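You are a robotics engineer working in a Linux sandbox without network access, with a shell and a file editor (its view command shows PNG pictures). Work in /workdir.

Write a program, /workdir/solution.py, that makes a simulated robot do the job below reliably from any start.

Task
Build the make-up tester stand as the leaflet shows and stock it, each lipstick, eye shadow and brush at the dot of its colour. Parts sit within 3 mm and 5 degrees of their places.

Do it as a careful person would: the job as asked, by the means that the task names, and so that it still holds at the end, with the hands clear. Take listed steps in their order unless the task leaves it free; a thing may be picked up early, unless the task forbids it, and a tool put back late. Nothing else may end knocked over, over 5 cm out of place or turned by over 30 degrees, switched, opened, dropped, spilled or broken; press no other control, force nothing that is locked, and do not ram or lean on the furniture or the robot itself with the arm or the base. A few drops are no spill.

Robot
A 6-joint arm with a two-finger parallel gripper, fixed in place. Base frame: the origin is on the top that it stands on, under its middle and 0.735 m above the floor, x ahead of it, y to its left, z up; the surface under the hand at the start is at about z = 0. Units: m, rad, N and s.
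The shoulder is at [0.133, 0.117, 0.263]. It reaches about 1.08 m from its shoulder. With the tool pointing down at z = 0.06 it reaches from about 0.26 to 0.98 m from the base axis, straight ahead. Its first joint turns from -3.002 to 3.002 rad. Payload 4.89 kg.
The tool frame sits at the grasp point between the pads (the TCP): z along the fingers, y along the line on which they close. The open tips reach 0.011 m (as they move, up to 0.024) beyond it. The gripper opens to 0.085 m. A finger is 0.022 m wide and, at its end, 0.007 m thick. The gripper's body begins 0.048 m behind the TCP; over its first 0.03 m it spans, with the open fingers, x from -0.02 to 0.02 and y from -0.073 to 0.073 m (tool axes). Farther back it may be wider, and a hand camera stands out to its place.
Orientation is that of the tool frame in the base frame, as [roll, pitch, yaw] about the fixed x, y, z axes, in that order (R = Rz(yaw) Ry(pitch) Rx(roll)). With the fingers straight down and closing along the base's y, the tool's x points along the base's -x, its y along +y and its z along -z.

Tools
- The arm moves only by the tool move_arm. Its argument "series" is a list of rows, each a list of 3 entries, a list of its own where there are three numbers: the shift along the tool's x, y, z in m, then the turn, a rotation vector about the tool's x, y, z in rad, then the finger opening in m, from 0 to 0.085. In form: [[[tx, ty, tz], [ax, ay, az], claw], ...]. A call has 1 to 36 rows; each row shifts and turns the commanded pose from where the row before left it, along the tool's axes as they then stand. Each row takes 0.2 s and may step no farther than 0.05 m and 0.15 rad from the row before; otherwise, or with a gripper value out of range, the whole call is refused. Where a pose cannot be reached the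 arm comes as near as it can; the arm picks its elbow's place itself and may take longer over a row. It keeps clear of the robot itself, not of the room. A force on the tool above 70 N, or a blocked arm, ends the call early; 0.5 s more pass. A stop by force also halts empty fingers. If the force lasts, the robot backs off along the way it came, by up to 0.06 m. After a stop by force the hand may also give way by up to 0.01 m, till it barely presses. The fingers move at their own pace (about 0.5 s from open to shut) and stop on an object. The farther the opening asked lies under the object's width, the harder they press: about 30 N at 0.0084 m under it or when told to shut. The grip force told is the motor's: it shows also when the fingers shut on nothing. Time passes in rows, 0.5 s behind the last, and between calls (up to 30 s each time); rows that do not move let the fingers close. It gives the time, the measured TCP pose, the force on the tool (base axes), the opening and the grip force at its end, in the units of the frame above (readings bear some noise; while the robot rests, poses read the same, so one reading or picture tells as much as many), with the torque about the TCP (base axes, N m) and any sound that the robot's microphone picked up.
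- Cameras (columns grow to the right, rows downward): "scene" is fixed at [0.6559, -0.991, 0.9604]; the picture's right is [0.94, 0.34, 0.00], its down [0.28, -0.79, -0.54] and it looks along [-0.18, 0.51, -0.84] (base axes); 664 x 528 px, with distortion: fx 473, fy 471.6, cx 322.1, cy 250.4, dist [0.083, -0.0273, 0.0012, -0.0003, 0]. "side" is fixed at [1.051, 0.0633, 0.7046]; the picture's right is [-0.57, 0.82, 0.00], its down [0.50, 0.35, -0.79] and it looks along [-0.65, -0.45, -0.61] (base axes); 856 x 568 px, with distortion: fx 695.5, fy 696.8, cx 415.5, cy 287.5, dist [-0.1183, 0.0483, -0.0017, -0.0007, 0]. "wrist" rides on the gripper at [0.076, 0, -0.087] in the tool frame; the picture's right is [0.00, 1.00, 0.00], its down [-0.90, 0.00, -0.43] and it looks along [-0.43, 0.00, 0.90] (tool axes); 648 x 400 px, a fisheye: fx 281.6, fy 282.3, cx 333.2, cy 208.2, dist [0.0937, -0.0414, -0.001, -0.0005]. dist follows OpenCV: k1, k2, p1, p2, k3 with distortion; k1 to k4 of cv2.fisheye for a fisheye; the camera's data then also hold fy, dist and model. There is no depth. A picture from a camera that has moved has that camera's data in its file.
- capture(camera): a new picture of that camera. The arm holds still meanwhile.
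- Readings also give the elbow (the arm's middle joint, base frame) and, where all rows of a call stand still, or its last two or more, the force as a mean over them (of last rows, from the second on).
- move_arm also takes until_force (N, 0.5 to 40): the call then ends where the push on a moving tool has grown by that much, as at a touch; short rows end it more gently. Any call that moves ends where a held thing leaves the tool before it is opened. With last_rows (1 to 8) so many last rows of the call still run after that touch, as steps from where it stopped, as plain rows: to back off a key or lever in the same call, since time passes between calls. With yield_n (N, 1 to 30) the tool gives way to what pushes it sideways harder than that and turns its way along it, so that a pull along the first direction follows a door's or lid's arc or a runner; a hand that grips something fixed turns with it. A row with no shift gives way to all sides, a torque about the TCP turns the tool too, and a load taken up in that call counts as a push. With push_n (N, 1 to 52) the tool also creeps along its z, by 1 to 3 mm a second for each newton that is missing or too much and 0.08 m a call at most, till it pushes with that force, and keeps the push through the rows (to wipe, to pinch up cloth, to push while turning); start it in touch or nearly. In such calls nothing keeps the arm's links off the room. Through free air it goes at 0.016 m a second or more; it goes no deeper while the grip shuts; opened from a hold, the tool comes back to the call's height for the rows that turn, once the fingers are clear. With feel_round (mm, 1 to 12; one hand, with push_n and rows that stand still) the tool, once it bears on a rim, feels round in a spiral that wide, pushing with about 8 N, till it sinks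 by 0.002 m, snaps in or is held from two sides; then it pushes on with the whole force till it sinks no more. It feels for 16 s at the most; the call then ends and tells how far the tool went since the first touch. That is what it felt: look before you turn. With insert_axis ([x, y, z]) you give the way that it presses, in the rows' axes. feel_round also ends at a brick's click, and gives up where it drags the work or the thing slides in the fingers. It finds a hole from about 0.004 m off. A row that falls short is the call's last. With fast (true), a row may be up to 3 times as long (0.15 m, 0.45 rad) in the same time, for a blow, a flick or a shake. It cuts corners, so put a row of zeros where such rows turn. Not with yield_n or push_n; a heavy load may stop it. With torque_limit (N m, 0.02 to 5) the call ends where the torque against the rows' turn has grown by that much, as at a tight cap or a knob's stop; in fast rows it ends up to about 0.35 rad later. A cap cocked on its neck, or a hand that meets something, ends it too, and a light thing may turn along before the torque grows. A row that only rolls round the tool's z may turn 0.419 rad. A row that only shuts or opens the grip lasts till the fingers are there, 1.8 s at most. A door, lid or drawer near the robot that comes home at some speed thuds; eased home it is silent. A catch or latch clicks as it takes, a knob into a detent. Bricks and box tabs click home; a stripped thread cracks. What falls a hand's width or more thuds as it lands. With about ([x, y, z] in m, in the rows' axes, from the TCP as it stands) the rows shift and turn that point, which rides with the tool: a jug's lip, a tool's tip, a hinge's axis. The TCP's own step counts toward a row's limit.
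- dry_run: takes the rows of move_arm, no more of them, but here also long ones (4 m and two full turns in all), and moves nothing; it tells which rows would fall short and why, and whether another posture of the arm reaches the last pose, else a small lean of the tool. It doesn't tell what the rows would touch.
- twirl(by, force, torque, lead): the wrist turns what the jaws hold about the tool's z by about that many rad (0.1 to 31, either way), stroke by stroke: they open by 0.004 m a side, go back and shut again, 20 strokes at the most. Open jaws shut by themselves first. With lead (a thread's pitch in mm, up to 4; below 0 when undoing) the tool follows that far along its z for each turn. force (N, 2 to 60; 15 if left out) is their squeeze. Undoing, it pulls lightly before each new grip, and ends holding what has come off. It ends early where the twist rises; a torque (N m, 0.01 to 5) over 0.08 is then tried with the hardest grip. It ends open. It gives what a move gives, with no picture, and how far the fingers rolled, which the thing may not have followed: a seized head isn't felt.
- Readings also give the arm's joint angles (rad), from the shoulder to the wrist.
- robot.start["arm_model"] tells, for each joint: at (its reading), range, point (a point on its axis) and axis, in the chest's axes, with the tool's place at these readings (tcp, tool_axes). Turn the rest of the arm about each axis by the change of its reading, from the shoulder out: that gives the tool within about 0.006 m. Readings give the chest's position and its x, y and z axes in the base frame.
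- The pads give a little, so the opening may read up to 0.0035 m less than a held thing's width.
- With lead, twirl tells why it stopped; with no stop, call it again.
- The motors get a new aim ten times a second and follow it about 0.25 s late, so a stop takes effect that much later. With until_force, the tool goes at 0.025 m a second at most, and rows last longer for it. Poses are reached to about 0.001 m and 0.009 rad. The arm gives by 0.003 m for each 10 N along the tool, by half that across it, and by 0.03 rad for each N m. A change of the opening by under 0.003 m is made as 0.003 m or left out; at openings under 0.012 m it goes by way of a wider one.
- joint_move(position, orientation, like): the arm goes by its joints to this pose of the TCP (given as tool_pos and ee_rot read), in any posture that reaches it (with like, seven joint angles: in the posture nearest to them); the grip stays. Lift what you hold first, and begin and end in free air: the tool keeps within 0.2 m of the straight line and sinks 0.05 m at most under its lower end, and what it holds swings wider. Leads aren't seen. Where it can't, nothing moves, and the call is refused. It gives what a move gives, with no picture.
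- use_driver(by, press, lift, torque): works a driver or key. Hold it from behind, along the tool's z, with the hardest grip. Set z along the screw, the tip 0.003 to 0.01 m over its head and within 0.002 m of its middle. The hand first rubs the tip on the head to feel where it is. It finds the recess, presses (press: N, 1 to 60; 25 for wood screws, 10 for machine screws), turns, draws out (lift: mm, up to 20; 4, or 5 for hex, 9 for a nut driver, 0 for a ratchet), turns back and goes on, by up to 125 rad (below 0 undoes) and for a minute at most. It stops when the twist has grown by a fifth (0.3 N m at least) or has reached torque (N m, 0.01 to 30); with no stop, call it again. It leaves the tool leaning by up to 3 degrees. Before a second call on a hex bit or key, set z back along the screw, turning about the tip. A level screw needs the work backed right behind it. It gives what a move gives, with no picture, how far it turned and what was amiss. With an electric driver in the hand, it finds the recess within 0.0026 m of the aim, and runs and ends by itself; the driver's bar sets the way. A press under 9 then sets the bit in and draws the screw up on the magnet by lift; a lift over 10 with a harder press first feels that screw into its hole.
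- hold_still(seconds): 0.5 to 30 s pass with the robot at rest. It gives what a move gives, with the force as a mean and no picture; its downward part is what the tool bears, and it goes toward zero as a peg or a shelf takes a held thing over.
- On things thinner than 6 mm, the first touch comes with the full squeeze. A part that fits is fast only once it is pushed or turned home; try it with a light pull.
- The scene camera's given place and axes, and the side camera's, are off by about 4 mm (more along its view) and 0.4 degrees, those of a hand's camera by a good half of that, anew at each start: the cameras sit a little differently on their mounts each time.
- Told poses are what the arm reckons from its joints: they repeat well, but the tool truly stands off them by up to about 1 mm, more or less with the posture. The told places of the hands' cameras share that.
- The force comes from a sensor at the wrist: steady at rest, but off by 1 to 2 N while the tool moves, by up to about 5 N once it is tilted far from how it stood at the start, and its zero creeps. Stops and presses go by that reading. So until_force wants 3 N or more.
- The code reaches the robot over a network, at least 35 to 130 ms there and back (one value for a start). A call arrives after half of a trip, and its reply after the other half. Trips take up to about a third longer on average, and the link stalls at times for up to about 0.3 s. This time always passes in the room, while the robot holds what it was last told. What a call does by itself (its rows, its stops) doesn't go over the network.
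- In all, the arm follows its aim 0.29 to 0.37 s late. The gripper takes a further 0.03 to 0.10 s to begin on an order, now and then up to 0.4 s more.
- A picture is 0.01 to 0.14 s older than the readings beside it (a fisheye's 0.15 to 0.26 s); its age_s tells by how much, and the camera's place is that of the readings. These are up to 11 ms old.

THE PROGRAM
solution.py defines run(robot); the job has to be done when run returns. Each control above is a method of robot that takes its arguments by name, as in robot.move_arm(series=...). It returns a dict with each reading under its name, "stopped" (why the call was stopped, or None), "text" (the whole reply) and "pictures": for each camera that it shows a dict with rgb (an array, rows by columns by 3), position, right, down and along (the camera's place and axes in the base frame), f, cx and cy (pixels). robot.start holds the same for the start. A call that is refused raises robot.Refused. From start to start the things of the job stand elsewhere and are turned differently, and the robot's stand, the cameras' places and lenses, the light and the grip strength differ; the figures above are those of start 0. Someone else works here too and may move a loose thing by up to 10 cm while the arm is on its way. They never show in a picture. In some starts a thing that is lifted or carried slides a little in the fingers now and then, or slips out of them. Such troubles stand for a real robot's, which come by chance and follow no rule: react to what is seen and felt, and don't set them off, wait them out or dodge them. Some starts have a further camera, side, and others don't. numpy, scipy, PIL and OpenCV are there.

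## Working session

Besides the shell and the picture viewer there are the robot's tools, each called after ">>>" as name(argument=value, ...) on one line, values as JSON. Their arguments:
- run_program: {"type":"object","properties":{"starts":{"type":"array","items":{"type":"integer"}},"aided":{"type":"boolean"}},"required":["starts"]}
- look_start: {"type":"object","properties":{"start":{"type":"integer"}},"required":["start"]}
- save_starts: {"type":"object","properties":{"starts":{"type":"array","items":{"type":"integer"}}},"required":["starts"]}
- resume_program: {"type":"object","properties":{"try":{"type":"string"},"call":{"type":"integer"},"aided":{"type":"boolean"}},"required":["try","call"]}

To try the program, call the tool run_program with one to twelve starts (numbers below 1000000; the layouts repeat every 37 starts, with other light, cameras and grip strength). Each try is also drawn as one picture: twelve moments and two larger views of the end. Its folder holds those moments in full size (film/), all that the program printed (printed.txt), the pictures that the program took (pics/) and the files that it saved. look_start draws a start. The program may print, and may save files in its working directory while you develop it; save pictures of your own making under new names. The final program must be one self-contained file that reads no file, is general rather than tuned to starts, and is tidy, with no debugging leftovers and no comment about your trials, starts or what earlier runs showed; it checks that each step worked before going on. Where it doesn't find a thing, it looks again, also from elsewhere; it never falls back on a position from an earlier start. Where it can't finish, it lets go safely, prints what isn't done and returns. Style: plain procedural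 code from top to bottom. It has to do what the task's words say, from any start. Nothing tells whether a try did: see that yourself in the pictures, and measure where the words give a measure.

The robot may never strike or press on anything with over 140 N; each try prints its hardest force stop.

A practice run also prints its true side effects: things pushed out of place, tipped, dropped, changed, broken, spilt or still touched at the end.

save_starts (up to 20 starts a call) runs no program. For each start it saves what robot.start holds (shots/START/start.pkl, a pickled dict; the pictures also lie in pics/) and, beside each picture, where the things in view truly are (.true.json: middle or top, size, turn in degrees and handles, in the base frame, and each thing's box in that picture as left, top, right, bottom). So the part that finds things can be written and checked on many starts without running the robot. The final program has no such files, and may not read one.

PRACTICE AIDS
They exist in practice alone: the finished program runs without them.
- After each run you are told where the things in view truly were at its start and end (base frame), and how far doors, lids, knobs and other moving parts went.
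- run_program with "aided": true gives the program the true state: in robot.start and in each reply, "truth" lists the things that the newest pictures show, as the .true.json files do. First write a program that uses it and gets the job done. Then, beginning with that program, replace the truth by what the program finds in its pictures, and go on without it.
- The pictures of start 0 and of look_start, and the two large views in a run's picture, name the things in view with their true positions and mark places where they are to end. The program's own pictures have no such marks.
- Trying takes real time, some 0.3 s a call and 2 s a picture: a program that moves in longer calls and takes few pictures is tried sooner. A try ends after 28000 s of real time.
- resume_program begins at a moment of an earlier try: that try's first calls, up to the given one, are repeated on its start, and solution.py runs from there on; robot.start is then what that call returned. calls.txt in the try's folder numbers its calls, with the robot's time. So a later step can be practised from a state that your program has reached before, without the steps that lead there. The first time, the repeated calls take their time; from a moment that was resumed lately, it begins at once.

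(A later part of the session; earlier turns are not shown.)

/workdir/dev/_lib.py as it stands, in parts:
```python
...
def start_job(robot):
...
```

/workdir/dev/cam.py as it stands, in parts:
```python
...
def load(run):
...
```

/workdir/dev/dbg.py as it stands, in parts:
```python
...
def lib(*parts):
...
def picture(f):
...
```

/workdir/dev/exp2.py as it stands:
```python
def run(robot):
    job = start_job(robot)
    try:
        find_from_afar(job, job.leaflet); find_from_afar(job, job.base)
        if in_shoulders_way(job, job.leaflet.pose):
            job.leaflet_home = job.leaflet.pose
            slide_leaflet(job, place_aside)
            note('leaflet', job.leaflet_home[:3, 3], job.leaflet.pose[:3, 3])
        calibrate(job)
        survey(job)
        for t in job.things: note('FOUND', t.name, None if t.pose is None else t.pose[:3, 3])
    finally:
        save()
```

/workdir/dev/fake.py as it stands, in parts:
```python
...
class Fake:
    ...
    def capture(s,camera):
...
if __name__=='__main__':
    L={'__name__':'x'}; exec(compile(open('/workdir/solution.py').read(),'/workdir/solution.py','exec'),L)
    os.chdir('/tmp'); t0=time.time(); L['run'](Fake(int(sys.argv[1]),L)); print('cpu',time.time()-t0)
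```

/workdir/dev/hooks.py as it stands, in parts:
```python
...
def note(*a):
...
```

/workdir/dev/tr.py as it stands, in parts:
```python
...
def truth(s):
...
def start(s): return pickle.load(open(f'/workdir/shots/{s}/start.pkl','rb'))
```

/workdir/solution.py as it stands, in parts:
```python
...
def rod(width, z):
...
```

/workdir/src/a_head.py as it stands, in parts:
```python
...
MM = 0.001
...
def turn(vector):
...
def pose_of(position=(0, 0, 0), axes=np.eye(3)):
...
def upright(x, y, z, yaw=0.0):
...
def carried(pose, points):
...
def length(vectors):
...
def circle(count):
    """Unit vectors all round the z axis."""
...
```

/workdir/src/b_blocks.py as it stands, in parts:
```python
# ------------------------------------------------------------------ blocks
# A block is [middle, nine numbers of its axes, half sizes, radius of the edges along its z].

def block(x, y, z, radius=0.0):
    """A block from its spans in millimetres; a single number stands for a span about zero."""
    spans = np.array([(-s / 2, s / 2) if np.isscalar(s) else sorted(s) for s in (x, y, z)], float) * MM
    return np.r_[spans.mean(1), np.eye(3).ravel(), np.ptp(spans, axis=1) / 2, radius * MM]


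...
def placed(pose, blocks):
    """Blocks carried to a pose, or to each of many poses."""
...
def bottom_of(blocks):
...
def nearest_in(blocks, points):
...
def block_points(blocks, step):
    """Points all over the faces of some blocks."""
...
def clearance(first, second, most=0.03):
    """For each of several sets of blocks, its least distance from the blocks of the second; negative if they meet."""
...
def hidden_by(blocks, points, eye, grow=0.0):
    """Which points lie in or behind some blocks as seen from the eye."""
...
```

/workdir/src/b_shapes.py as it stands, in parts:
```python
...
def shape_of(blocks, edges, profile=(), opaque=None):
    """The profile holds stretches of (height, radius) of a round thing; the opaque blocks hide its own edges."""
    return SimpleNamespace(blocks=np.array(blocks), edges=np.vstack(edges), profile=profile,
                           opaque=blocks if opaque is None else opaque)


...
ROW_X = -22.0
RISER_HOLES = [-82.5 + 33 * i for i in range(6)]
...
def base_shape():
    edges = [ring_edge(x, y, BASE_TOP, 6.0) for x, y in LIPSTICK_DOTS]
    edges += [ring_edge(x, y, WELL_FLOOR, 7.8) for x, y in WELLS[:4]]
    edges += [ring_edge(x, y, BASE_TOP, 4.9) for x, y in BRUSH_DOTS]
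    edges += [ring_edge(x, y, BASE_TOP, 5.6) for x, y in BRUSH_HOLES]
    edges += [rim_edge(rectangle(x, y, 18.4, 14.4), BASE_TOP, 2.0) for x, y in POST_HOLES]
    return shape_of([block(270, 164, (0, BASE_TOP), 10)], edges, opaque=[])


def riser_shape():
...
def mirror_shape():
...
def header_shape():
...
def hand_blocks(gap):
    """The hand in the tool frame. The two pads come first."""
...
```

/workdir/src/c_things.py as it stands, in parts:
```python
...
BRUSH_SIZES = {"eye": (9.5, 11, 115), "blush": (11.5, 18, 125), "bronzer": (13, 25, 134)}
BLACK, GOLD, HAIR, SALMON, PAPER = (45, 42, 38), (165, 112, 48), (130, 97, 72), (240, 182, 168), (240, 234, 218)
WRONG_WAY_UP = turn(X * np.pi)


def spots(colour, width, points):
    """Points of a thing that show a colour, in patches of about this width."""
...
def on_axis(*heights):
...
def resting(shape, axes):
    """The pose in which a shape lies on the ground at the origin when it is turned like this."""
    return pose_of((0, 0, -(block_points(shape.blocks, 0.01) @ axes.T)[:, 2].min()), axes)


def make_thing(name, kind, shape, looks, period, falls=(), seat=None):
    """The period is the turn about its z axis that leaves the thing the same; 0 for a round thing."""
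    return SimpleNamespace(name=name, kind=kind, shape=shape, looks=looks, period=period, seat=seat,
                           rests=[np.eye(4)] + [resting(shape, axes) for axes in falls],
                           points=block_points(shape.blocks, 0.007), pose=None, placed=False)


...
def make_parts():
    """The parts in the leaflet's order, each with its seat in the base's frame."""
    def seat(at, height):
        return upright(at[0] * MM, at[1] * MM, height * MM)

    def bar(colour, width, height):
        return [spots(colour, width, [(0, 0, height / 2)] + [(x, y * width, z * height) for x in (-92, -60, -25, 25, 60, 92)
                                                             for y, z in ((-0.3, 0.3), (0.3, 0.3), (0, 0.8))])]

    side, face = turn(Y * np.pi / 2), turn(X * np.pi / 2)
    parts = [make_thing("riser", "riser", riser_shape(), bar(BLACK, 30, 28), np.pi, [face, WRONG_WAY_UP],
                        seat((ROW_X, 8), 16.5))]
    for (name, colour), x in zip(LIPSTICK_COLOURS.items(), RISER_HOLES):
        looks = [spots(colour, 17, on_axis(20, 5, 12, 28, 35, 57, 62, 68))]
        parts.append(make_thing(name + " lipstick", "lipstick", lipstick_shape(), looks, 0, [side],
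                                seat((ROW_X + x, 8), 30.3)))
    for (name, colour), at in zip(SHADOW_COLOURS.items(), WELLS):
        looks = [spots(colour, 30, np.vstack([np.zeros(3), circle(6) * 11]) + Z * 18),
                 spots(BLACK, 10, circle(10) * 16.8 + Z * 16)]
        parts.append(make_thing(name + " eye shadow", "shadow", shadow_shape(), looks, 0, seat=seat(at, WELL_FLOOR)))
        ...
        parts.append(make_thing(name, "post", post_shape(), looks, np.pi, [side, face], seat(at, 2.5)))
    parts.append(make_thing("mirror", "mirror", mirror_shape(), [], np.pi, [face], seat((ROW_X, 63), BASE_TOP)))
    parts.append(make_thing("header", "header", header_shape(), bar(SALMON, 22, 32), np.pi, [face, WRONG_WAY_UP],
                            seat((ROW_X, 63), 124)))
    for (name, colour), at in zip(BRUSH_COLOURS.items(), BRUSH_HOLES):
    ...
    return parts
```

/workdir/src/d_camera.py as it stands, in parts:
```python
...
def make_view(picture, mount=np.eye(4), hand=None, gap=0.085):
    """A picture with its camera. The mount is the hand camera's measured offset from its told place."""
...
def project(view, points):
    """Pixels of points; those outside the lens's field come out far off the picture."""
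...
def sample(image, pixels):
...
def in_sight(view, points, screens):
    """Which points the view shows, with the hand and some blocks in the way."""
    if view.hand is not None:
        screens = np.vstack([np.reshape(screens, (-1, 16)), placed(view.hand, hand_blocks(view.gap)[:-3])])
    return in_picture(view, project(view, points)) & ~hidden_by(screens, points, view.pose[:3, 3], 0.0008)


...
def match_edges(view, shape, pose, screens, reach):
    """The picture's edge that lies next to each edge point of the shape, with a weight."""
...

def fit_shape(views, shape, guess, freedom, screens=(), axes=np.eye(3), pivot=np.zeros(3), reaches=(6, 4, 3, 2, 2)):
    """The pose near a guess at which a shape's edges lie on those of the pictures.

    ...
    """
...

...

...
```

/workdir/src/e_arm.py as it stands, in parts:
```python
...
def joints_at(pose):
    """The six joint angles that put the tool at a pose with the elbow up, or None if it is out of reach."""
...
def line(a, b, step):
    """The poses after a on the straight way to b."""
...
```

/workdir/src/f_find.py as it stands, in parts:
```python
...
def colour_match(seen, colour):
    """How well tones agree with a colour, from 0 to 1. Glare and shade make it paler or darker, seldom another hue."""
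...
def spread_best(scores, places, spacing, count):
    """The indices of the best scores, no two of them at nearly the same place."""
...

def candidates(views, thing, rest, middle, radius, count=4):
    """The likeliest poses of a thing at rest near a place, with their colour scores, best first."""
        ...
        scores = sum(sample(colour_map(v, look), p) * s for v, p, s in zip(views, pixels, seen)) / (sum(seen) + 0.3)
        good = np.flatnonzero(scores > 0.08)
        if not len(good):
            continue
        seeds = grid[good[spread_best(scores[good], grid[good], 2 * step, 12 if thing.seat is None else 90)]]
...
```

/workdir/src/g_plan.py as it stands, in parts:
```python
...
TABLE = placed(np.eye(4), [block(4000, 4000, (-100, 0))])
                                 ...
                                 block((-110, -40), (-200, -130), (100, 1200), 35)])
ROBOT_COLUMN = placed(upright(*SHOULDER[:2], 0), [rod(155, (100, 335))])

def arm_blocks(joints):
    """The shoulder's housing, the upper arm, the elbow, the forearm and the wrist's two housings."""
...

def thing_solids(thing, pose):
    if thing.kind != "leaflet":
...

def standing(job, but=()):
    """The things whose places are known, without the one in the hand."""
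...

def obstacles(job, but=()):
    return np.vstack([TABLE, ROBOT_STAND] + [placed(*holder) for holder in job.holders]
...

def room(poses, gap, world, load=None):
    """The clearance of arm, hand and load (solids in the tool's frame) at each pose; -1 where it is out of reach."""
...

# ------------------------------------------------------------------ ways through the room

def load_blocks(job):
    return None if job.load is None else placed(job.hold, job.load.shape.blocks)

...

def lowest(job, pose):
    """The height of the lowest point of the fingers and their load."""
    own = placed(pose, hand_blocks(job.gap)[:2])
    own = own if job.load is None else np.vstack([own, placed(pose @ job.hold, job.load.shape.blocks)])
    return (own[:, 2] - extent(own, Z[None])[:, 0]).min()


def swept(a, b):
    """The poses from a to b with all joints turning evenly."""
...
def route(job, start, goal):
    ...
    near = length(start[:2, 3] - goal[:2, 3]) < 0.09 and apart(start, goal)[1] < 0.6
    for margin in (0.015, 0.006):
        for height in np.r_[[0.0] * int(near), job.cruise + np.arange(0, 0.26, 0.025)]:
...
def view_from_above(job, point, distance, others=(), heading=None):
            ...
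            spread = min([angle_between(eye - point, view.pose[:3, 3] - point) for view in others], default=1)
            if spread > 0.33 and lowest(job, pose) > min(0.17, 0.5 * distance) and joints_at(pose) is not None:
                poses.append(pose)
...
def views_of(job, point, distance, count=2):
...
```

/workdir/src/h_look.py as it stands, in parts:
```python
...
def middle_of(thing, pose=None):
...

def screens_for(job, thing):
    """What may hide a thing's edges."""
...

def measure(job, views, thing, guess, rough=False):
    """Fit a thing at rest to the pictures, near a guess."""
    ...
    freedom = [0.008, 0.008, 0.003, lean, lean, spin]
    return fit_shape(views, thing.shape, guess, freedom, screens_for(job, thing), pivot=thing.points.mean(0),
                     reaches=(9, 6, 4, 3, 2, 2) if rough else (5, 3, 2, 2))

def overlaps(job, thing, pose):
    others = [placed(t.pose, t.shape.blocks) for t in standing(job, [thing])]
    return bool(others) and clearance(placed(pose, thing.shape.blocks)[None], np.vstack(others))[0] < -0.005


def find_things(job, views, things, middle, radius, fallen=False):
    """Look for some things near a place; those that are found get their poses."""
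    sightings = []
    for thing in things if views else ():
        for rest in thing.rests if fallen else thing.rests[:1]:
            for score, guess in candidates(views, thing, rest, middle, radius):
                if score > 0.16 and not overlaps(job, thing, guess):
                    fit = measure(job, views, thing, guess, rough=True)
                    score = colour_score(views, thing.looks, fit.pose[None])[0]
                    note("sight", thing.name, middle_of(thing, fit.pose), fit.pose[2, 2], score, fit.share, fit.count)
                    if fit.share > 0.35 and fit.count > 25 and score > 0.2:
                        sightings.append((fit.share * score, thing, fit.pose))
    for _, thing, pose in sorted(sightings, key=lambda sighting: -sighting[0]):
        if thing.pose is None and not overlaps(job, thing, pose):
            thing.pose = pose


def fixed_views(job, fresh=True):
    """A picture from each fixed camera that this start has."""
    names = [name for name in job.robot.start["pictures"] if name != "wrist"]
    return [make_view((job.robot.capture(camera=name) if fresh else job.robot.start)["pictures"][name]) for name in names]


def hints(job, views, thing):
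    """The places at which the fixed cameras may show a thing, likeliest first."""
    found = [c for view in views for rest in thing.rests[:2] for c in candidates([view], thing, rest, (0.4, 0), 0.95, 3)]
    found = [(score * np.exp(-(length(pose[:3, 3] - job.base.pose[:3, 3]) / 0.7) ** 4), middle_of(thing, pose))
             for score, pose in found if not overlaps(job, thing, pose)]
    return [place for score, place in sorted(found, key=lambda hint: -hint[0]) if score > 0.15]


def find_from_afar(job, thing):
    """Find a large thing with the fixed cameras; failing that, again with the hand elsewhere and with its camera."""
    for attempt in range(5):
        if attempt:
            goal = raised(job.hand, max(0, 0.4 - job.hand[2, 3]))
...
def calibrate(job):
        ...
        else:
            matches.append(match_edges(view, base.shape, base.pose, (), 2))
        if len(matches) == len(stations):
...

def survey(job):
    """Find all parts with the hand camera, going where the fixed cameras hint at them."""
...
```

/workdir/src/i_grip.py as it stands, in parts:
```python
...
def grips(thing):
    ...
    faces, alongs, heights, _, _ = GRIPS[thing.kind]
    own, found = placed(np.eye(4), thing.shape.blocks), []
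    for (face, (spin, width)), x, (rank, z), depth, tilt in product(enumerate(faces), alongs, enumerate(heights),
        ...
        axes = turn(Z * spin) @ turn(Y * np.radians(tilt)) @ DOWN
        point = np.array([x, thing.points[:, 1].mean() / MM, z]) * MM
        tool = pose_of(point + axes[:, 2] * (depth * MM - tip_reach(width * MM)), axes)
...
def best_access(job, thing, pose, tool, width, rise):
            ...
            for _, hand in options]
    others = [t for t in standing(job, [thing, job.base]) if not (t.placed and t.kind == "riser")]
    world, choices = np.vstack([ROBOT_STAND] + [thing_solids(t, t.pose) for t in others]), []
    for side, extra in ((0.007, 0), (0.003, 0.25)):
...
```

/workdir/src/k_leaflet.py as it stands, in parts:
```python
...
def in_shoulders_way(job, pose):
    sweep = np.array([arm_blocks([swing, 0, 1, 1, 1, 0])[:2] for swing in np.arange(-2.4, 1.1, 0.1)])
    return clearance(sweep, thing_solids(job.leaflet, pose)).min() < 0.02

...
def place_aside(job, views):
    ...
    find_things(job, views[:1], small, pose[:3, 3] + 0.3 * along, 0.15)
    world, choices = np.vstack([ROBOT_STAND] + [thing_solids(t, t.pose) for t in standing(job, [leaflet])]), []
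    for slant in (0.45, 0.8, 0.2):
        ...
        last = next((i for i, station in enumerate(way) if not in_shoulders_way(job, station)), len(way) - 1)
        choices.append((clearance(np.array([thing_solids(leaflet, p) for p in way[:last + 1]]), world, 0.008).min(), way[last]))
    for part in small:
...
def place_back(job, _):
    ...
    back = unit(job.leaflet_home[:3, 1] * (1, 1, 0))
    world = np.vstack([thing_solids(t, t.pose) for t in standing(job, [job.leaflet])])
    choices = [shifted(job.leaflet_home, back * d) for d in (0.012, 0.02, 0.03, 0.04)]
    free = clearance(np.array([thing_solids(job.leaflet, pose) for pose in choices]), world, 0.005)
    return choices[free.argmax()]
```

```bash
cd /workdir; python3 - <<'EOF'
import re
def sub(path, old, new, count=1):
    s=open(path).read(); assert old in s, (path, old[:60]); open(path,'w').write(s.replace(old,new) if count==0 else s.replace(old,new,count))
def cut(path, a, b, new=''):
    s=open(path).read(); i=s.index(a); j=s.index(b,i) if b else len(s); open(path,'w').write(s[:i]+new+s[j:])
p='src/c_things.py'
sub(p,'pose=None, placed=False)','pose=None, done=False)')
sub(p,'''    return pose_of((0, 0, -(block_points(shape.blocks, 0.01) @ axes.T)[:, 2].min()), axes)''','''    return pose_of(-Z * bottom_of(placed(pose_of(axes=axes), shape.blocks)), axes)''')
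cut(p,'    def bar(colour','    for (name, colour), x in zip','''    side, face = turn(Y * np.pi / 2), turn(X * np.pi / 2)
    looks = [spots(HOLE, 19, [(x + dx, 0, 26) for x in np.roll(RISER_HOLES, 3) for dx in (0, -3, 3)]),
             spots(BLACK, 30, [(x, y, z) for x in (-96, -33, 33, 96) for y, z in ((-11, 8), (11, 8))])]
    parts = [make_thing("riser", "riser", riser_shape(), looks, np.pi, [face], seat((ROW_X, 8), 16.5))]
''')
sub(p,'''        looks = [spots(colour, 17, on_axis(20, 5, 12, 28, 35, 57, 62, 68))]''','''        looks = [spots(colour, 17, on_axis(20, 5, 12, 28, 35)), spots(colour, 12, on_axis(57, 62, 68))]''')
sub(p,'''    parts.append(make_thing("header", "header", header_shape(), bar(SALMON, 22, 32), np.pi, [face, WRONG_WAY_UP],
                            seat((ROW_X, 63), 124)))''','''    looks = [spots(SALMON, 22, [(0, 0, 17)] + [(x, y, z) for x in (-93, -60, -25, 25, 60, 93)
                                               for y, z in ((-7, 10), (7, 10), (0, 27))])]
    parts.append(make_thing("header", "header", header_shape(), looks, np.pi, [face], seat((ROW_X, 63), 124)))''')
sub(p,'''BLACK, GOLD, HAIR, SALMON, PAPER = (45, 42, 38), (165, 112, 48), (130, 97, 72), (240, 182, 168), (240, 234, 218)
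WRONG_WAY_UP = turn(X * np.pi)
''','''HOLE, BLACK, GOLD, HAIR = (16, 14, 13), (45, 42, 38), (165, 112, 48), (130, 97, 72)
SALMON, PAPER = (240, 182, 168), (240, 234, 218)
''')
sub(p,'''mirror_shape(), [], np.pi, [face], seat(''','''mirror_shape(), [], np.pi, seat=seat(''')

p='src/f_find.py'
sub(p,'def candidates(views, thing, rest, middle, radius, count=4):','def candidates(views, thing, rest, middle, radius, screens, count=4):')
sub(p,'''        good = np.flatnonzero(scores > 0.08)
''','''        good = np.flatnonzero(scores > 0.08)
        good = good[np.any([in_sight(v, grid[good, :3] + Z * carried(rest, anchor)[2], screens) for v in views], 0)]
''')
open(p,'a').write('''

def colour_proof(views, thing, pose, screens):
    """How well the worst of a thing's colours shows at a pose, counting only the spots that are in sight."""
    worst = 1.0
    for look in thing.looks:
        points, matches = carried(pose, look.points), []
        for view in views:
            seen = in_sight(view, points, screens)
            for own in placed(pose, thing.shape.opaque) if len(thing.shape.opaque) else ():
                seen &= (length(nearest_in(own, points) - points) < 1e-4) | ~hidden_by(own, points, view.pose[:3, 3])
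            matches += list(colour_match(sample(view.tones, project(view, points[seen])), look.colour))
        worst = min(worst, (sum(matches) + 0.25) / (len(matches) + 0.5))
    return worst


def plate_candidates(views, thing, middle, radius, screens, count=4):
    """The likeliest poses of an upright plate with no colour of its own: where all views agree on its upper edge."""
    (long, _, high), step = np.ptp(thing.points, axis=0), 0.0012
    span = np.arange(-radius, radius, step)
    grid = np.stack(np.meshgrid(span + middle[0], span + middle[1], [high + 0.003]), -1)[:, :, 0]
    slopes = []
    for view in views:
        pixels = project(view, grid)
        flat = cv2.GaussianBlur(16 * np.sqrt(sample(view.image, pixels) + 8), (0, 0), 0.8)
        across, along = (cv2.Sobel(flat, -1, i, 1 - i, scale=1 / 8) for i in (1, 0))
        slopes.append((np.stack([(across ** 2).sum(2), (across * along).sum(2), (along ** 2).sum(2)], 2),
                       cv2.erode(sample(view.clear, pixels), np.ones((7, 7)))))
    best, yaws, half = np.zeros(grid.shape[:2]), np.zeros(grid.shape[:2]), int(long / step / 2)
    for yaw in np.arange(0, np.pi, 0.025):
        c, s = np.cos(yaw), np.sin(yaw)
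        edges = [cv2.dilate(np.clip(np.sqrt(np.maximum(m @ np.float32([s * s - 4 * c * c, -10 * s * c, c * c - 4 * s * s]), 0)) / 4,
                                    0, 1), np.ones((3, 3))) * seen + 0.7 * (1 - seen) for m, seen in slopes]
        agreed = np.prod(edges, 0) * (sum(seen for _, seen in slopes) > 1.5)
        ruler, end = np.zeros((2 * half + 1,) * 2, np.float32), np.int32(np.round([c * half, s * half]))
        cv2.line(ruler, half - end, half + end, 1)
        score = cv2.filter2D(agreed, -1, ruler / ruler.sum(), borderType=cv2.BORDER_CONSTANT)
        yaws[score > best], best = yaw, np.maximum(best, score)
    best, yaws, grid = best.ravel(), yaws.ravel(), grid.reshape(-1, 3)
    return [(best[i], upright(*grid[i, :2], 0.003, yaws[i])) for i in spread_best(best, grid, 0.008, count)]
''')

p='src/g_plan.py'
cut(p,'TABLE =','ROBOT_COLUMN','''TABLE = block(4000, 4000, (-100, 0))
ROBOT_STAND = np.array([block((-125, 155), (-215, 135), (0, 104)), block((-110, -40), (-200, -130), (100, 1200), 35)])
''')
cut(p,'def thing_solids','def standing')
cut(p,'def obstacles','# ------------------------------------------------------------------ ways','''def blocks_of(things):
    return np.vstack([np.empty((0, 16))] + [placed(thing.pose, thing.shape.blocks) for thing in things])


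def obstacles(job, but=()):
    return np.vstack([TABLE, ROBOT_STAND, blocks_of(standing(job, but))] + job.holders)


def room(poses, gap, world, load=None):
    """The clearance of arm, hand and load (blocks in the tool's frame) at each pose; -1 where it is out of reach."""
    joints = [joints_at(pose) for pose in poses]
    reached = [i for i, angles in enumerate(joints) if angles is not None]
    result = np.full(len(poses), -1.0)
    if reached:
        hands = placed([poses[i] for i in reached], np.vstack([hand_blocks(gap)] + [load] * (load is not None)))
        arms = np.array([arm_blocks(joints[i]) for i in reached])
        ends = np.concatenate([hands, arms[:, 5:]], 1)
        result[reached] = np.min([clearance(hands, world), clearance(arms, world, 0.04) - 0.01,
                                  clearance(ends, arms[:, :2], 0.04) - 0.01, clearance(ends, ROBOT_COLUMN)], 0)
    return result


''')
cut(p,'def lowest','def swept','''def lowest(job, pose):
    """The height of the lowest point of the fingers and their load."""
    return bottom_of(placed(pose, np.vstack([hand_blocks(job.gap)[:2]] + [load_blocks(job)] * (job.load is not None))))


''') if False else None
cut(p,'def lowest','def swept','''def lowest(job, pose):
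    """The height of the lowest point of the fingers and their load."""
    return bottom_of(placed(pose, np.vstack([hand_blocks(job.gap)[:2], load_blocks(job)])))


''')
sub(p,'''    return None if job.load is None else placed(job.hold, job.load.shape.blocks)''','''    return NOTHING if job.load is None else placed(job.hold, job.load.shape.blocks)''')
sub(p,'def room(poses, gap, world, load=None):','def room(poses, gap, world, load=NOTHING):')
sub(p,'np.vstack([hand_blocks(gap)] + [load] * (load is not None))','np.vstack([hand_blocks(gap), load])')
sub(p,'[np.empty((0, 16))]','[NOTHING]')
sub('src/b_blocks.py','def block(x','NOTHING = np.empty((0, 16))\n\n\ndef block(x')
sub('src/b_blocks.py','radius of the edges along its z].\n\nNOTHING','radius of the edges along its z].\n\nNOTHING')
sub(p,'for margin in (0.015, 0.006):','for margin in (0.015, 0.006, 0.002):')
sub(p,'lowest(job, pose) > min(0.17, 0.5 * distance)','lowest(job, pose) > min(job.cruise, 0.3 * distance)')
sub('src/d_camera.py','np.vstack([np.reshape(screens, (-1, 16)), placed(view.hand','np.vstack([screens, placed(view.hand')
sub('src/d_camera.py','screens=(), axes','screens=NOTHING, axes')
sub('src/f_find.py','''placed(pose, thing.shape.opaque) if len(thing.shape.opaque) else ():''','''placed(pose, thing.shape.opaque):''')
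sub('src/b_shapes.py','opaque=[]','opaque=NOTHING',0)
sub('src/b_shapes.py','''opaque=blocks if opaque is None else opaque''','''opaque=np.array(blocks if opaque is None else opaque)''')

p='src/h_look.py'
cut(p,'def screens_for','def measure','''def screens_for(job, thing, views=()):
    """What may hide a thing's edges."""
    loads = [placed(view.hand @ job.hold, job.load.shape.blocks) for view in views
             if job.load is not None and job.load is not thing and view.hand is not None]
    return np.vstack([obstacles(job, [thing])[1:]] + loads[-1:])


''')
sub(p,'screens_for(job, thing), pivot','screens_for(job, thing, views), pivot')
cut(p,'def overlaps','def find_from_afar','''def overlaps(job, thing, pose):
    others = np.vstack([ROBOT_STAND, blocks_of(standing(job, [thing]))])
    return clearance(placed([pose], thing.shape.blocks), others)[0] < -0.005


def guesses(job, views, thing, middle, radius, fallen):
    """The poses near a place at which the pictures may show a thing, with their scores."""
    screens = screens_for(job, thing, views)
    if not thing.looks:
        return plate_candidates(views, thing, middle, radius, screens) if len(views) > 1 and not fallen else []
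    return [guess for rest in (thing.rests[1:] if fallen else thing.rests[:1])
            for guess in candidates(views, thing, rest, middle, radius, screens)]


def find_things(job, views, things, middle, radius):
    """Look for some things near a place, first upright and then fallen; those that are found get their poses."""
    for fallen in (False, True) if views else ():
        sightings = []
        for thing in [thing for thing in things if thing.pose is None]:
            for score, guess in guesses(job, views, thing, middle, radius, fallen):
                if score > 0.16 and not overlaps(job, thing, guess):
                    fit = measure(job, views, thing, guess, rough=True)
                    proof = colour_proof(views, thing, fit.pose, screens_for(job, thing, views))
                    note("sight", thing.name, middle_of(thing, fit.pose), fit.pose[2, 2], score, proof, fit.share, fit.count)
                    if fit.share > 0.35 and fit.count > 25 and proof > 0.2:
                        sightings.append((fit.share * proof, thing, fit.pose))
        for _, thing, pose in sorted(sightings, key=lambda sighting: -sighting[0]):
            if thing.pose is None and not overlaps(job, thing, pose):
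                thing.pose = pose


def fixed_views(job, fresh=True):
    """A picture from each fixed camera that this start has."""
    names = [name for name in job.robot.start["pictures"] if name != "wrist"]
    return [make_view((job.robot.capture(camera=name) if fresh else job.robot.start)["pictures"][name]) for name in names]


def hints(job, parts):
    """Where the fixed cameras may show some parts: rows of a part, a place and a weight."""
    arm = np.vstack([arm_blocks(joints_at(job.hand)), placed(job.hand, hand_blocks(job.gap))])
    rows = []
    for view, part in product(fixed_views(job), [part for part in parts if part.looks]):
        screens = np.vstack([arm, screens_for(job, part)])
        for rest in part.rests[:2]:
            for score, pose in candidates([view], part, rest, (0.4, 0), 0.95, screens, 2):
                place = middle_of(part, pose)
                weight = score * np.exp(-(length(place - job.base.pose[:3, 3]) / 0.7) ** 4)
                rows += [(part, place * (1, 1, 0), weight)] * bool(weight > 0.15 and not overlaps(job, part, pose))
    return rows


''')
sub(p,'match_edges(view, base.shape, base.pose, (), 2)','match_edges(view, base.shape, base.pose, NOTHING, 2)')
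cut(p,'def survey',None,'''def likeliest_place(rows, visited):
    """The middle of the weightiest cluster of hints that have not been visited, or None."""
    rows = [row for row in rows if row[0].pose is None and all(length(row[1] - place) > 0.13 for place in visited)]
    if not rows:
        return None
    places, weights = np.array([row[1] for row in rows]), np.array([row[2] for row in rows]) ** 3
    near = length(places[:, None] - places) < 0.2
    cluster = near[(near @ weights).argmax()]
    return weights[cluster] @ places[cluster] / weights[cluster].sum()


def survey(job, parts):
    """Find some parts with the hand camera: where the fixed cameras hint at them, and then all round the base."""
    rows, visited = hints(job, parts), []
    around = [place + job.base.pose[:3, 3] for place in np.vstack([circle(6) * 0.25, circle(10) * 0.48])]
    while any(part.pose is None for part in parts) and len(visited) < 14:
        place = likeliest_place(rows, visited)
        if place is None:
            rows = [(part, place, 1 / length(place - job.base.pose[:3, 3])) for part in parts for place in around]
            place = likeliest_place(rows, visited)
            if place is None:
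                return
        visited.append(place)
        note("visit", place)
        find_things(job, views_of(job, place, 0.34, 3), parts, place, 0.24)
''')
p='src/i_grip.py'
sub(p,'own, found = placed(np.eye(4), thing.shape.blocks), []','own, found = thing.shape.blocks, []')
sub(p,'''        point = np.array([x, thing.points[:, 1].mean() / MM, z]) * MM''','''        point = np.array([x * MM, own[0, 1], z * MM])''')
sub(p,'t.placed and','t.done and')
sub(p,'np.vstack([ROBOT_STAND] + [thing_solids(t, t.pose) for t in others]), []','np.vstack([ROBOT_STAND, blocks_of(others)]), []')
p='src/k_leaflet.py'
sub(p,'thing_solids(job.leaflet, pose)).min()','placed(pose, job.leaflet.shape.blocks)).min()')
sub(p,'np.vstack([ROBOT_STAND] + [thing_solids(t, t.pose) for t in standing(job, [leaflet])]), []','np.vstack([ROBOT_STAND, blocks_of(standing(job, [leaflet]))]), []')
sub(p,'np.array([thing_solids(leaflet, p) for p in way[:last + 1]])','placed(way[:last + 1], leaflet.shape.blocks)')
sub(p,'''    world = np.vstack([thing_solids(t, t.pose) for t in standing(job, [job.leaflet])])
''','')
sub(p,'np.array([thing_solids(job.leaflet, pose) for pose in choices]), world, 0.005','placed(choices, job.leaflet.shape.blocks), blocks_of(standing(job, [job.leaflet])), 0.005')
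sub('dev/exp2.py','survey(job)','survey(job, job.parts)')
EOF
cat > dev/t6.py <<'EOF'
from dbg import *
import time
L=lib(); globals().update({k:v for k,v in L.items() if not k.startswith('__')})
def nt(*a): print(*[np.round(x,3) if isinstance(x,(np.ndarray,float,np.floating)) else x for x in a])
L['note']=nt
from fake import Fake
D=pickle.load(open('/workdir/runs/007_start4/log.pkl','rb'))
P=sorted(glob.glob('/workdir/runs/007_start4/pics/*_wrist.png'))[1:]
job=start_job(Fake(4,L)); job.mount=D['mount']
job.leaflet.pose=D['poses']['leaflet']; job.base.pose=D['poses']['base']
V=[make_view(picture(f),job.mount,e['hand'],e['gap']) for f,e in zip(P,D['log'])]
T=truth(4)
t0=time.time(); rows=hints(job,job.parts); print('hints',time.time()-t0)
vis=[]
for i in range(4):
    p=likeliest_place(rows,vis); print(p)
    if p is not None: vis.append(p)
for vs in (V[-6:-4],V[-4:-1]):
    mid=np.array(T['red lipstick']['middle'] if 'middle' in T['red lipstick'] else 0)
    mid=min(vis,key=lambda p:length(p-vs[0].pose[:3,3]*(1,1,0)))
    t0=time.time(); find_things(job,vs,job.parts,mid,0.24); print('time',time.time()-t0)
for t in job.parts: print(t.name, None if t.pose is None else (t.pose[:3,3]*1000).round(1), T.get(t.name,{}).get('middle'))
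EOF
cd dev; python3 t6.py 2>&1 | cut -c1-150 | tail -130
```

```text
hints 4.969537734985352
[ 0.3376956  -0.80670801  0.        ]
[ 0.31680519 -0.19655722  0.        ]
[ 0.5410519  -0.76212583  0.        ]
[ 0.28520903 -0.67257122  0.        ]
sight beige lipstick [ 0.287 -0.176  0.038] 1.0 0.712 0.684 0.524 144.645
sight beige lipstick [ 0.34  -0.121  0.041] 1.0 0.496 0.206 0.702 188.947
sight beige lipstick [ 0.336 -0.134  0.038] 1.0 0.441 0.103 0.171 46.239
sight beige lipstick [ 0.454 -0.223  0.039] 1.0 0.439 0.548 0.251 67.517
sight pink lipstick [ 0.229 -0.221  0.038] 1.0 0.642 0.67 0.684 182.0
sight pink lipstick [ 0.223 -0.222  0.04 ] 1.0 0.412 0.308 0.458 112.245
sight pink lipstick [ 0.214 -0.283  0.039] 1.0 0.319 0.109 0.2 55.611
sight orange lipstick [ 0.34  -0.121  0.041] 1.0 0.737 0.501 0.702 188.942
sight orange lipstick [ 0.286 -0.175  0.041] 1.0 0.254 0.176 0.737 204.064
sight orange lipstick [ 0.214 -0.299  0.038] 1.0 0.22 0.087 0.341 95.007
sight red lipstick [ 0.225 -0.292  0.037] 1.0 0.598 0.452 0.769 213.0
sight red lipstick [ 0.211 -0.301  0.038] 1.0 0.31 0.047 0.29 82.094
sight purple lipstick [ 0.359 -0.243  0.04 ] 1.0 0.476 0.261 0.793 207.0
sight brown lipstick [ 0.227 -0.099  0.038] 1.0 0.565 0.494 0.592 167.0
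sight brown lipstick [ 0.34  -0.121  0.041] 1.0 0.273 0.141 0.702 188.948
sight brown lipstick [ 0.286 -0.175  0.041] 1.0 0.176 0.1 0.74 205.067
sight blue eye shadow [ 0.463 -0.151  0.013] 1.0 0.34 0.039 0.866 214.0
sight teal eye shadow [ 0.404 -0.291  0.013] 1.0 0.351 0.013 0.931 243.0
sight green eye shadow [ 0.405 -0.069  0.013] 1.0 0.309 0.026 0.721 187.568
sight yellow eye shadow [ 0.463 -0.23   0.013] 1.0 0.327 0.019 0.904 235.0
sight grey eye shadow [ 0.405 -0.19   0.013] 1.0 0.445 0.281 0.905 229.0
sight grey eye shadow [0.194 0.075 0.013] 1.0 0.203 0.022 0.065 11.318
sight grey eye shadow [ 0.218 -0.252  0.01 ] 1.0 0.185 0.017 0.133 32.694
sight grey eye shadow [ 0.186 -0.261  0.011] 1.0 0.174 0.017 0.049 10.514
sight left post [ 0.225 -0.102  0.068] 1.0 0.182 0.194 0.187 69.118
sight right post [ 0.225 -0.102  0.068] 1.0 0.182 0.194 0.187 69.118
sight mirror [ 0.254 -0.324  0.054] 1.0 0.562 1.0 0.187 79.835
sight mirror [ 0.255 -0.314  0.055] 1.0 0.545 1.0 0.153 65.067
sight mirror [ 0.252 -0.328  0.055] 1.0 0.54 1.0 0.179 74.882
sight mirror [ 0.25  -0.339  0.055] 1.0 0.521 1.0 0.171 70.267
sight eye brush [ 0.452 -0.157  0.067] 1.0 0.232 0.061 0.279 81.605
sight blush brush [ 0.234 -0.219  0.078] 0.999 0.366 0.17 0.409 129.316
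sight blush brush [ 0.231 -0.22   0.079] 0.999 0.324 0.171 0.427 125.949
sight blush brush [ 0.235 -0.27   0.079] 1.0 0.232 0.118 0.267 91.85
sight bronzer brush [ 0.183 -0.25   0.091] 1.0 0.175 0.046 0.102 22.65
time 2.9260544776916504
sight riser [ 0.475 -0.829  0.018] 1.0 0.376 0.249 0.228 215.482
sight riser [ 0.476 -0.796  0.016] 1.0 0.297 0.205 0.17 164.989
sight riser [ 0.479 -0.897  0.015] 1.0 0.286 0.24 0.16 129.877
sight riser [ 0.463 -0.83   0.019] 1.0 0.247 0.254 0.34 305.57
sight left post [ 0.36  -0.86   0.071] 0.999 0.394 0.498 0.352 156.615
sight left post [ 0.367 -0.914  0.068] 1.0 0.337 0.426 0.467 259.04
sight left post [ 0.333 -0.685  0.069] 1.0 0.298 0.275 0.357 54.935
sight right post [ 0.36  -0.86   0.071] 0.999 0.394 0.498 0.352 156.615
sight right post [ 0.367 -0.914  0.068] 1.0 0.337 0.426 0.467 259.04
sight right post [ 0.333 -0.685  0.069] 1.0 0.298 0.275 0.357 54.935
sight mirror [ 0.219 -1.031  0.059] 1.0 0.993 1.0 0.149 90.559
sight mirror [ 0.211 -1.031  0.059] 1.0 0.977 1.0 0.159 96.437
sight mirror [ 0.225 -1.031  0.059] 1.0 0.968 1.0 0.162 92.937
sight mirror [ 0.295 -0.811  0.056] 1.0 0.93 1.0 0.671 302.678
sight header [ 0.425 -0.806  0.022] 1.0 0.602 0.859 0.203 95.734
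sight header [ 0.43  -0.837  0.018] 1.0 0.5 0.739 0.184 86.678
sight header [ 0.416 -0.769  0.019] 1.0 0.489 0.716 0.225 105.529
sight eye brush [ 0.353 -0.805  0.066] 1.0 0.599 0.745 0.6 287.525
sight blush brush [ 0.343 -0.705  0.079] 1.0 0.624 0.54 0.7 148.296
sight blush brush [ 0.421 -0.895  0.08 ] 0.998 0.208 0.099 0.187 91.748
sight bronzer brush [ 0.348 -0.756  0.093] 1.0 0.271 0.347 0.557 228.396
sight bronzer brush [ 0.354 -0.903  0.091] 1.0 0.257 0.27 0.556 204.123
sight bronzer brush [ 0.352 -0.716  0.093] 1.0 0.231 0.058 0.537 129.997
sight bronzer brush [ 0.445 -0.773  0.091] 0.999 0.193 0.11 0.258 102.06
sight riser [ 0.469 -0.83   0.019] -0.053 0.336 0.261 0.62 327.538
sight riser [ 0.47  -0.856  0.019] -0.054 0.299 0.249 0.501 258.961
sight riser [ 0.472 -0.931  0.019] -0.031 0.24 0.23 0.358 135.053
sight riser [ 0.497 -0.825  0.014] 0.054 0.233 0.045 0.305 283.12
sight header [ 0.42  -0.803  0.023] -0.081 0.587 0.847 0.59 269.406
sight header [ 0.419 -0.808  0.004] -0.018 0.563 0.798 0.509 228.014
sight header [ 0.427 -0.84   0.013] -0.076 0.491 0.727 0.454 200.256
time 3.208832263946533
riser [ 455.5 -830.9   19.3] None
beige lipstick [ 287.1 -175.8    1.8] None
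pink lipstick [ 229.3 -220.5    1.5] None
orange lipstick [ 340.  -120.7    4.5] None
red lipstick [ 2.253e+02 -2.916e+02  1.000e-01] None
purple lipstick [ 359.  -243.2    4.1] None
brown lipstick [227.4 -99.3   1.8] None
blue eye shadow None None
teal eye shadow None None
green eye shadow None None
yellow eye shadow None None
grey eye shadow [ 404.9 -190.3    4.2] None
left post [ 366.9 -913.9    1. ] None
right post [ 358.3 -861.3    4.1] None
mirror [ 296.6 -810.8    4.5] None
header [ 403.4 -804.7   24.5] None
eye brush [ 3.521e+02 -8.058e+02  8.000e-01] None
blush brush [ 343.9 -705.1    2.4] None
bronzer brush [ 348.5 -754.5    4.5] None
```

```bash
cd /workdir; cat > dev/build.sh <<'EOF'
#!/bin/bash
# usage: dev/build.sh [experiment file]
cd /workdir; cat src/*.py dev/hooks.py $1 > solution.py; python3 -m pyflakes solution.py 2>/dev/null | grep -v redefinition | head; python3 -c "import ast;ast.parse(open('solution.py').read())"
EOF
chmod +x dev/build.sh; dev/build.sh dev/exp2.py; sed -i 's/len(visited) < 14/len(visited) < 3/' solution.py; python3 dev/fake.py 33 2>&1 | tail -3; head -c 1500 /tmp/notes.txt | tail -5; grep -v sight /tmp/notes.txt
```

```text
  File "/workdir/solution.py", line 1020, in find_from_afar
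    raise RuntimeError(f"the {thing.name} was not found")
RuntimeError: the leaflet was not foundhead: cannot open '/tmp/notes.txt' for reading: No such file or directory
grep: /tmp/notes.txt: No such file or directory
```

```bash
cd /workdir; cat notes.txt; rm notes.txt; grep -n "def cover" -A8 src/d_camera.py
```

```text
   0.0 sight leaflet [0.6643, 0.2979, 0.0814] 0.866 0.1813 0.1697 0.0 0
   0.0 sight leaflet [0.8171, 0.1195, 0.0814] 0.8839 0.1775 0.0734 0.1753 56.608
   0.0 sight leaflet [0.4927, 0.0343, 0.0814] 0.866 0.1757 0.1679 0.0 0
   0.0 sight leaflet [0.439, 0.0665, 0.0814] 0.866 0.2176 0.1722 0.0 0
   1.2 sight leaflet [0.6643, 0.2979, 0.0814] 0.866 0.1813 0.1697 0.0 0
   1.2 sight leaflet [0.8171, 0.1195, 0.0814] 0.8839 0.1775 0.0734 0.1753 56.608
   1.2 sight leaflet [0.4927, 0.0343, 0.0814] 0.866 0.1757 0.1679 0.0 0
   1.2 sight leaflet [0.439, 0.0665, 0.0814] 0.866 0.2176 0.1722 0.0 0
   1.2 sight leaflet [0.3543, 0.2699, 0.0811] 0.8659 0.1768 0.1652 0.3634 91.5794
   1.2 sight leaflet [0.7801, 0.2063, 0.082] 0.8644 0.1757 0.0772 0.0949 16.9953
   1.2 sight leaflet [0.8211, 0.2574, 0.0815] 0.863 0.1728 0.106 0.0984 22.9382
   4.8 sight leaflet [0.6643, 0.2979, 0.0814] 0.866 0.1813 0.1697 0.0 0
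   4.8 sight leaflet [0.8171, 0.1195, 0.0814] 0.8839 0.1775 0.0734 0.1753 56.608
   4.8 sight leaflet [0.4927, 0.0343, 0.0814] 0.866 0.1757 0.1679 0.0 0
   4.8 sight leaflet [0.439, 0.0665, 0.0814] 0.866 0.2176 0.1722 0.0 0
   4.8 sight leaflet [0.5584, -0.0681, 0.082] 0.8659 0.245 0.1896 0.1769 19.8083
   4.8 sight leaflet [0.5616, -0.1465, 0.0825] 0.865 0.2396 0.194 0.2839 26.4014
   4.8 sight leaflet [0.5685, -0.1102, 0.082] 0.8653 0.2308 0.5 0.2151 22.5892
   9.8 sight leaflet [0.6643, 0.2979, 0.0814] 0.866 0.1813 0.1697 0.0 0
   9.8 sight leaflet [0.8171, 0.1195, 0.0814] 0.8839 0.1775 0.0734 0.1753 56.608
   9.8 sight leaflet [0.4927, 0.0343, 0.0814] 0.866 0.1757 0.1679 0.0 0
   9.8 sight leaflet [0.439, 0.0665, 0.0814] 0.866 0.2176 0.1722 0.0 0
   9.8 sight leaflet [0.3812, 0.0853, 0.0813] 0.8779 0.1696 0.1708 0.1839 45.2427
   9.8 sight leaflet [0.952, 0.2889, 0.0808] 0.8653 0.167 0.0975 0.0493 12.5336
  13.4 sight leaflet [0.6643, 0.2979, 0.0814] 0.866 0.1813 0.1697 0.0 0
  13.4 sight leaflet [0.8171, 0.1195, 0.0814] 0.8839 0.1775 0.0734 0.1753 56.608
  13.4 sight leaflet [0.4927, 0.0343, 0.0814] 0.866 0.1757 0.1679 0.0 0
  13.4 sight leaflet [0.439, 0.0665, 0.0814] 0.866 0.2176 0.1722 0.0 0
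  13.4 sight leaflet [0.4632, -0.0164, 0.0818] 0.8642 0.1764 0.1033 0.0727 17.5911
  13.4 sight leaflet [0.9394, 0.2133, 0.0814] 0.866 0.1758 0.0932 0.0 0
  13.4 sight leaflet [0.9256, 0.1972, 0.0814] 0.866 0.1691 0.1025 0.0 0
  13.4 sight leaflet [0.8879, 0.2199, 0.0814] 0.866 0.1621 0.1102 0.0 0
19:def cover(view, blocks):
20-    """Mark the pixels in which these blocks hide the table."""
21-    for b in blocks:
22-        pixels = project(view, block_points([b], 0.01))
23-        pixels = pixels[pixels[:, 0] > -999]
24-        if len(pixels) > 2:
25-            cv2.fillConvexPoly(view.clear, cv2.convexHull(np.int32(pixels)), 0)
26-
27-
```

```bash
cd /workdir; python3 - <<'EOF'
p='src/g_plan.py'; s=open(p).read()
s=s.replace('''ROBOT_STAND = np.array([block((-125, 155), (-215, 135), (0, 104)), block((-110, -40), (-200, -130), (100, 1200), 35)])''','''ROBOT_STAND = np.array([block((-125, 155), (-215, 135), (50, 104)), rod(220, (0, 60)),
                        block((-110, -40), (-200, -130), (100, 1200), 35)])''')
open(p,'w').write(s)
p='src/h_look.py'; s=open(p).read()
s=s.replace('''    others = np.vstack([ROBOT_STAND, blocks_of(standing(job, [thing]))])
    return clearance(placed([pose], thing.shape.blocks), others)[0] < -0.005''','''    return clearance(placed([pose], thing.shape.blocks), blocks_of(standing(job, [thing])))[0] < -0.005''')
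open(p,'w').write(s)
EOF
cat > dev/edit.py <<'EOF'
def sub(path, old, new, count=1):
    path='/workdir/'+path; s=open(path).read(); assert old in s, (path, old[:70]); open(path,'w').write(s.replace(old,new) if count==0 else s.replace(old,new,count))
def cut(path, a, b, new=''):
    path='/workdir/'+path; s=open(path).read(); i=s.index(a); j=s.index(b,i) if b else len(s); open(path,'w').write(s[:i]+new+s[j:])
EOF
sed -i "s#^    L={'__name__':'x'}; exec#    os.chdir('/tmp'); L={'__name__':'x'}; exec#" dev/fake.py
dev/build.sh dev/exp2.py; sed -i 's/len(visited) < 14/len(visited) < 3/' solution.py; python3 dev/fake.py 33 2>&1 | tail -3;  grep -v sight /tmp/notes.txt | head -30
```

```text
cpu 46.58798098564148
  18.6 leaflet gap 0.002 [0, 0, 0]
  22.0 carried None [0, 0, 0] 0.002
  48.8 leaflet gap 0.002 [0, 0, 0]
  52.2 carried None [0, 0, 0] 0.002
  79.0 leaflet gap 0.002 [0, 0, 0]
  82.4 carried None [0, 0, 0] 0.002
 109.2 leaflet gap 0.002 [0, 0, 0]
 112.6 carried None [0, 0, 0] 0.002
 115.2 leaflet [0.4034, 0.1052, 0.001] [0.4625, 0.2588, 0.0015]
 132.8 mount [-0.5213, 1.1416, -3.3972] [-0.029, 0.1071, 0.0347] 0.4175 1.2179
 132.8 visit [0.2816, -0.227, 0.0]
 145.0 visit [0.6105, 0.2097, 0.0]
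 156.2 visit [0.8269, 0.2719, 0.0]
 166.6 FOUND leaflet [0.4625, 0.2588, 0.0015]
 166.6 FOUND base [0.5089, 0.0006, 0.0]
 166.6 FOUND riser None
 166.6 FOUND beige lipstick None
 166.6 FOUND pink lipstick [0.3009, -0.1818, 0.0161]
 166.6 FOUND orange lipstick [0.0893, -0.4194, 0.0103]
 166.6 FOUND red lipstick [0.595, 0.2371, 0.0197]
 166.6 FOUND purple lipstick [0.6165, 0.1685, 0.0011]
 166.6 FOUND brown lipstick [0.442, 0.2011, 0.0152]
 166.6 FOUND blue eye shadow None
 166.6 FOUND teal eye shadow None
 166.6 FOUND green eye shadow None
 166.6 FOUND yellow eye shadow None
 166.6 FOUND grey eye shadow None
 166.6 FOUND left post [0.2163, -0.2783, 0.0114]
 166.6 FOUND right post None
 166.6 FOUND mirror None
```

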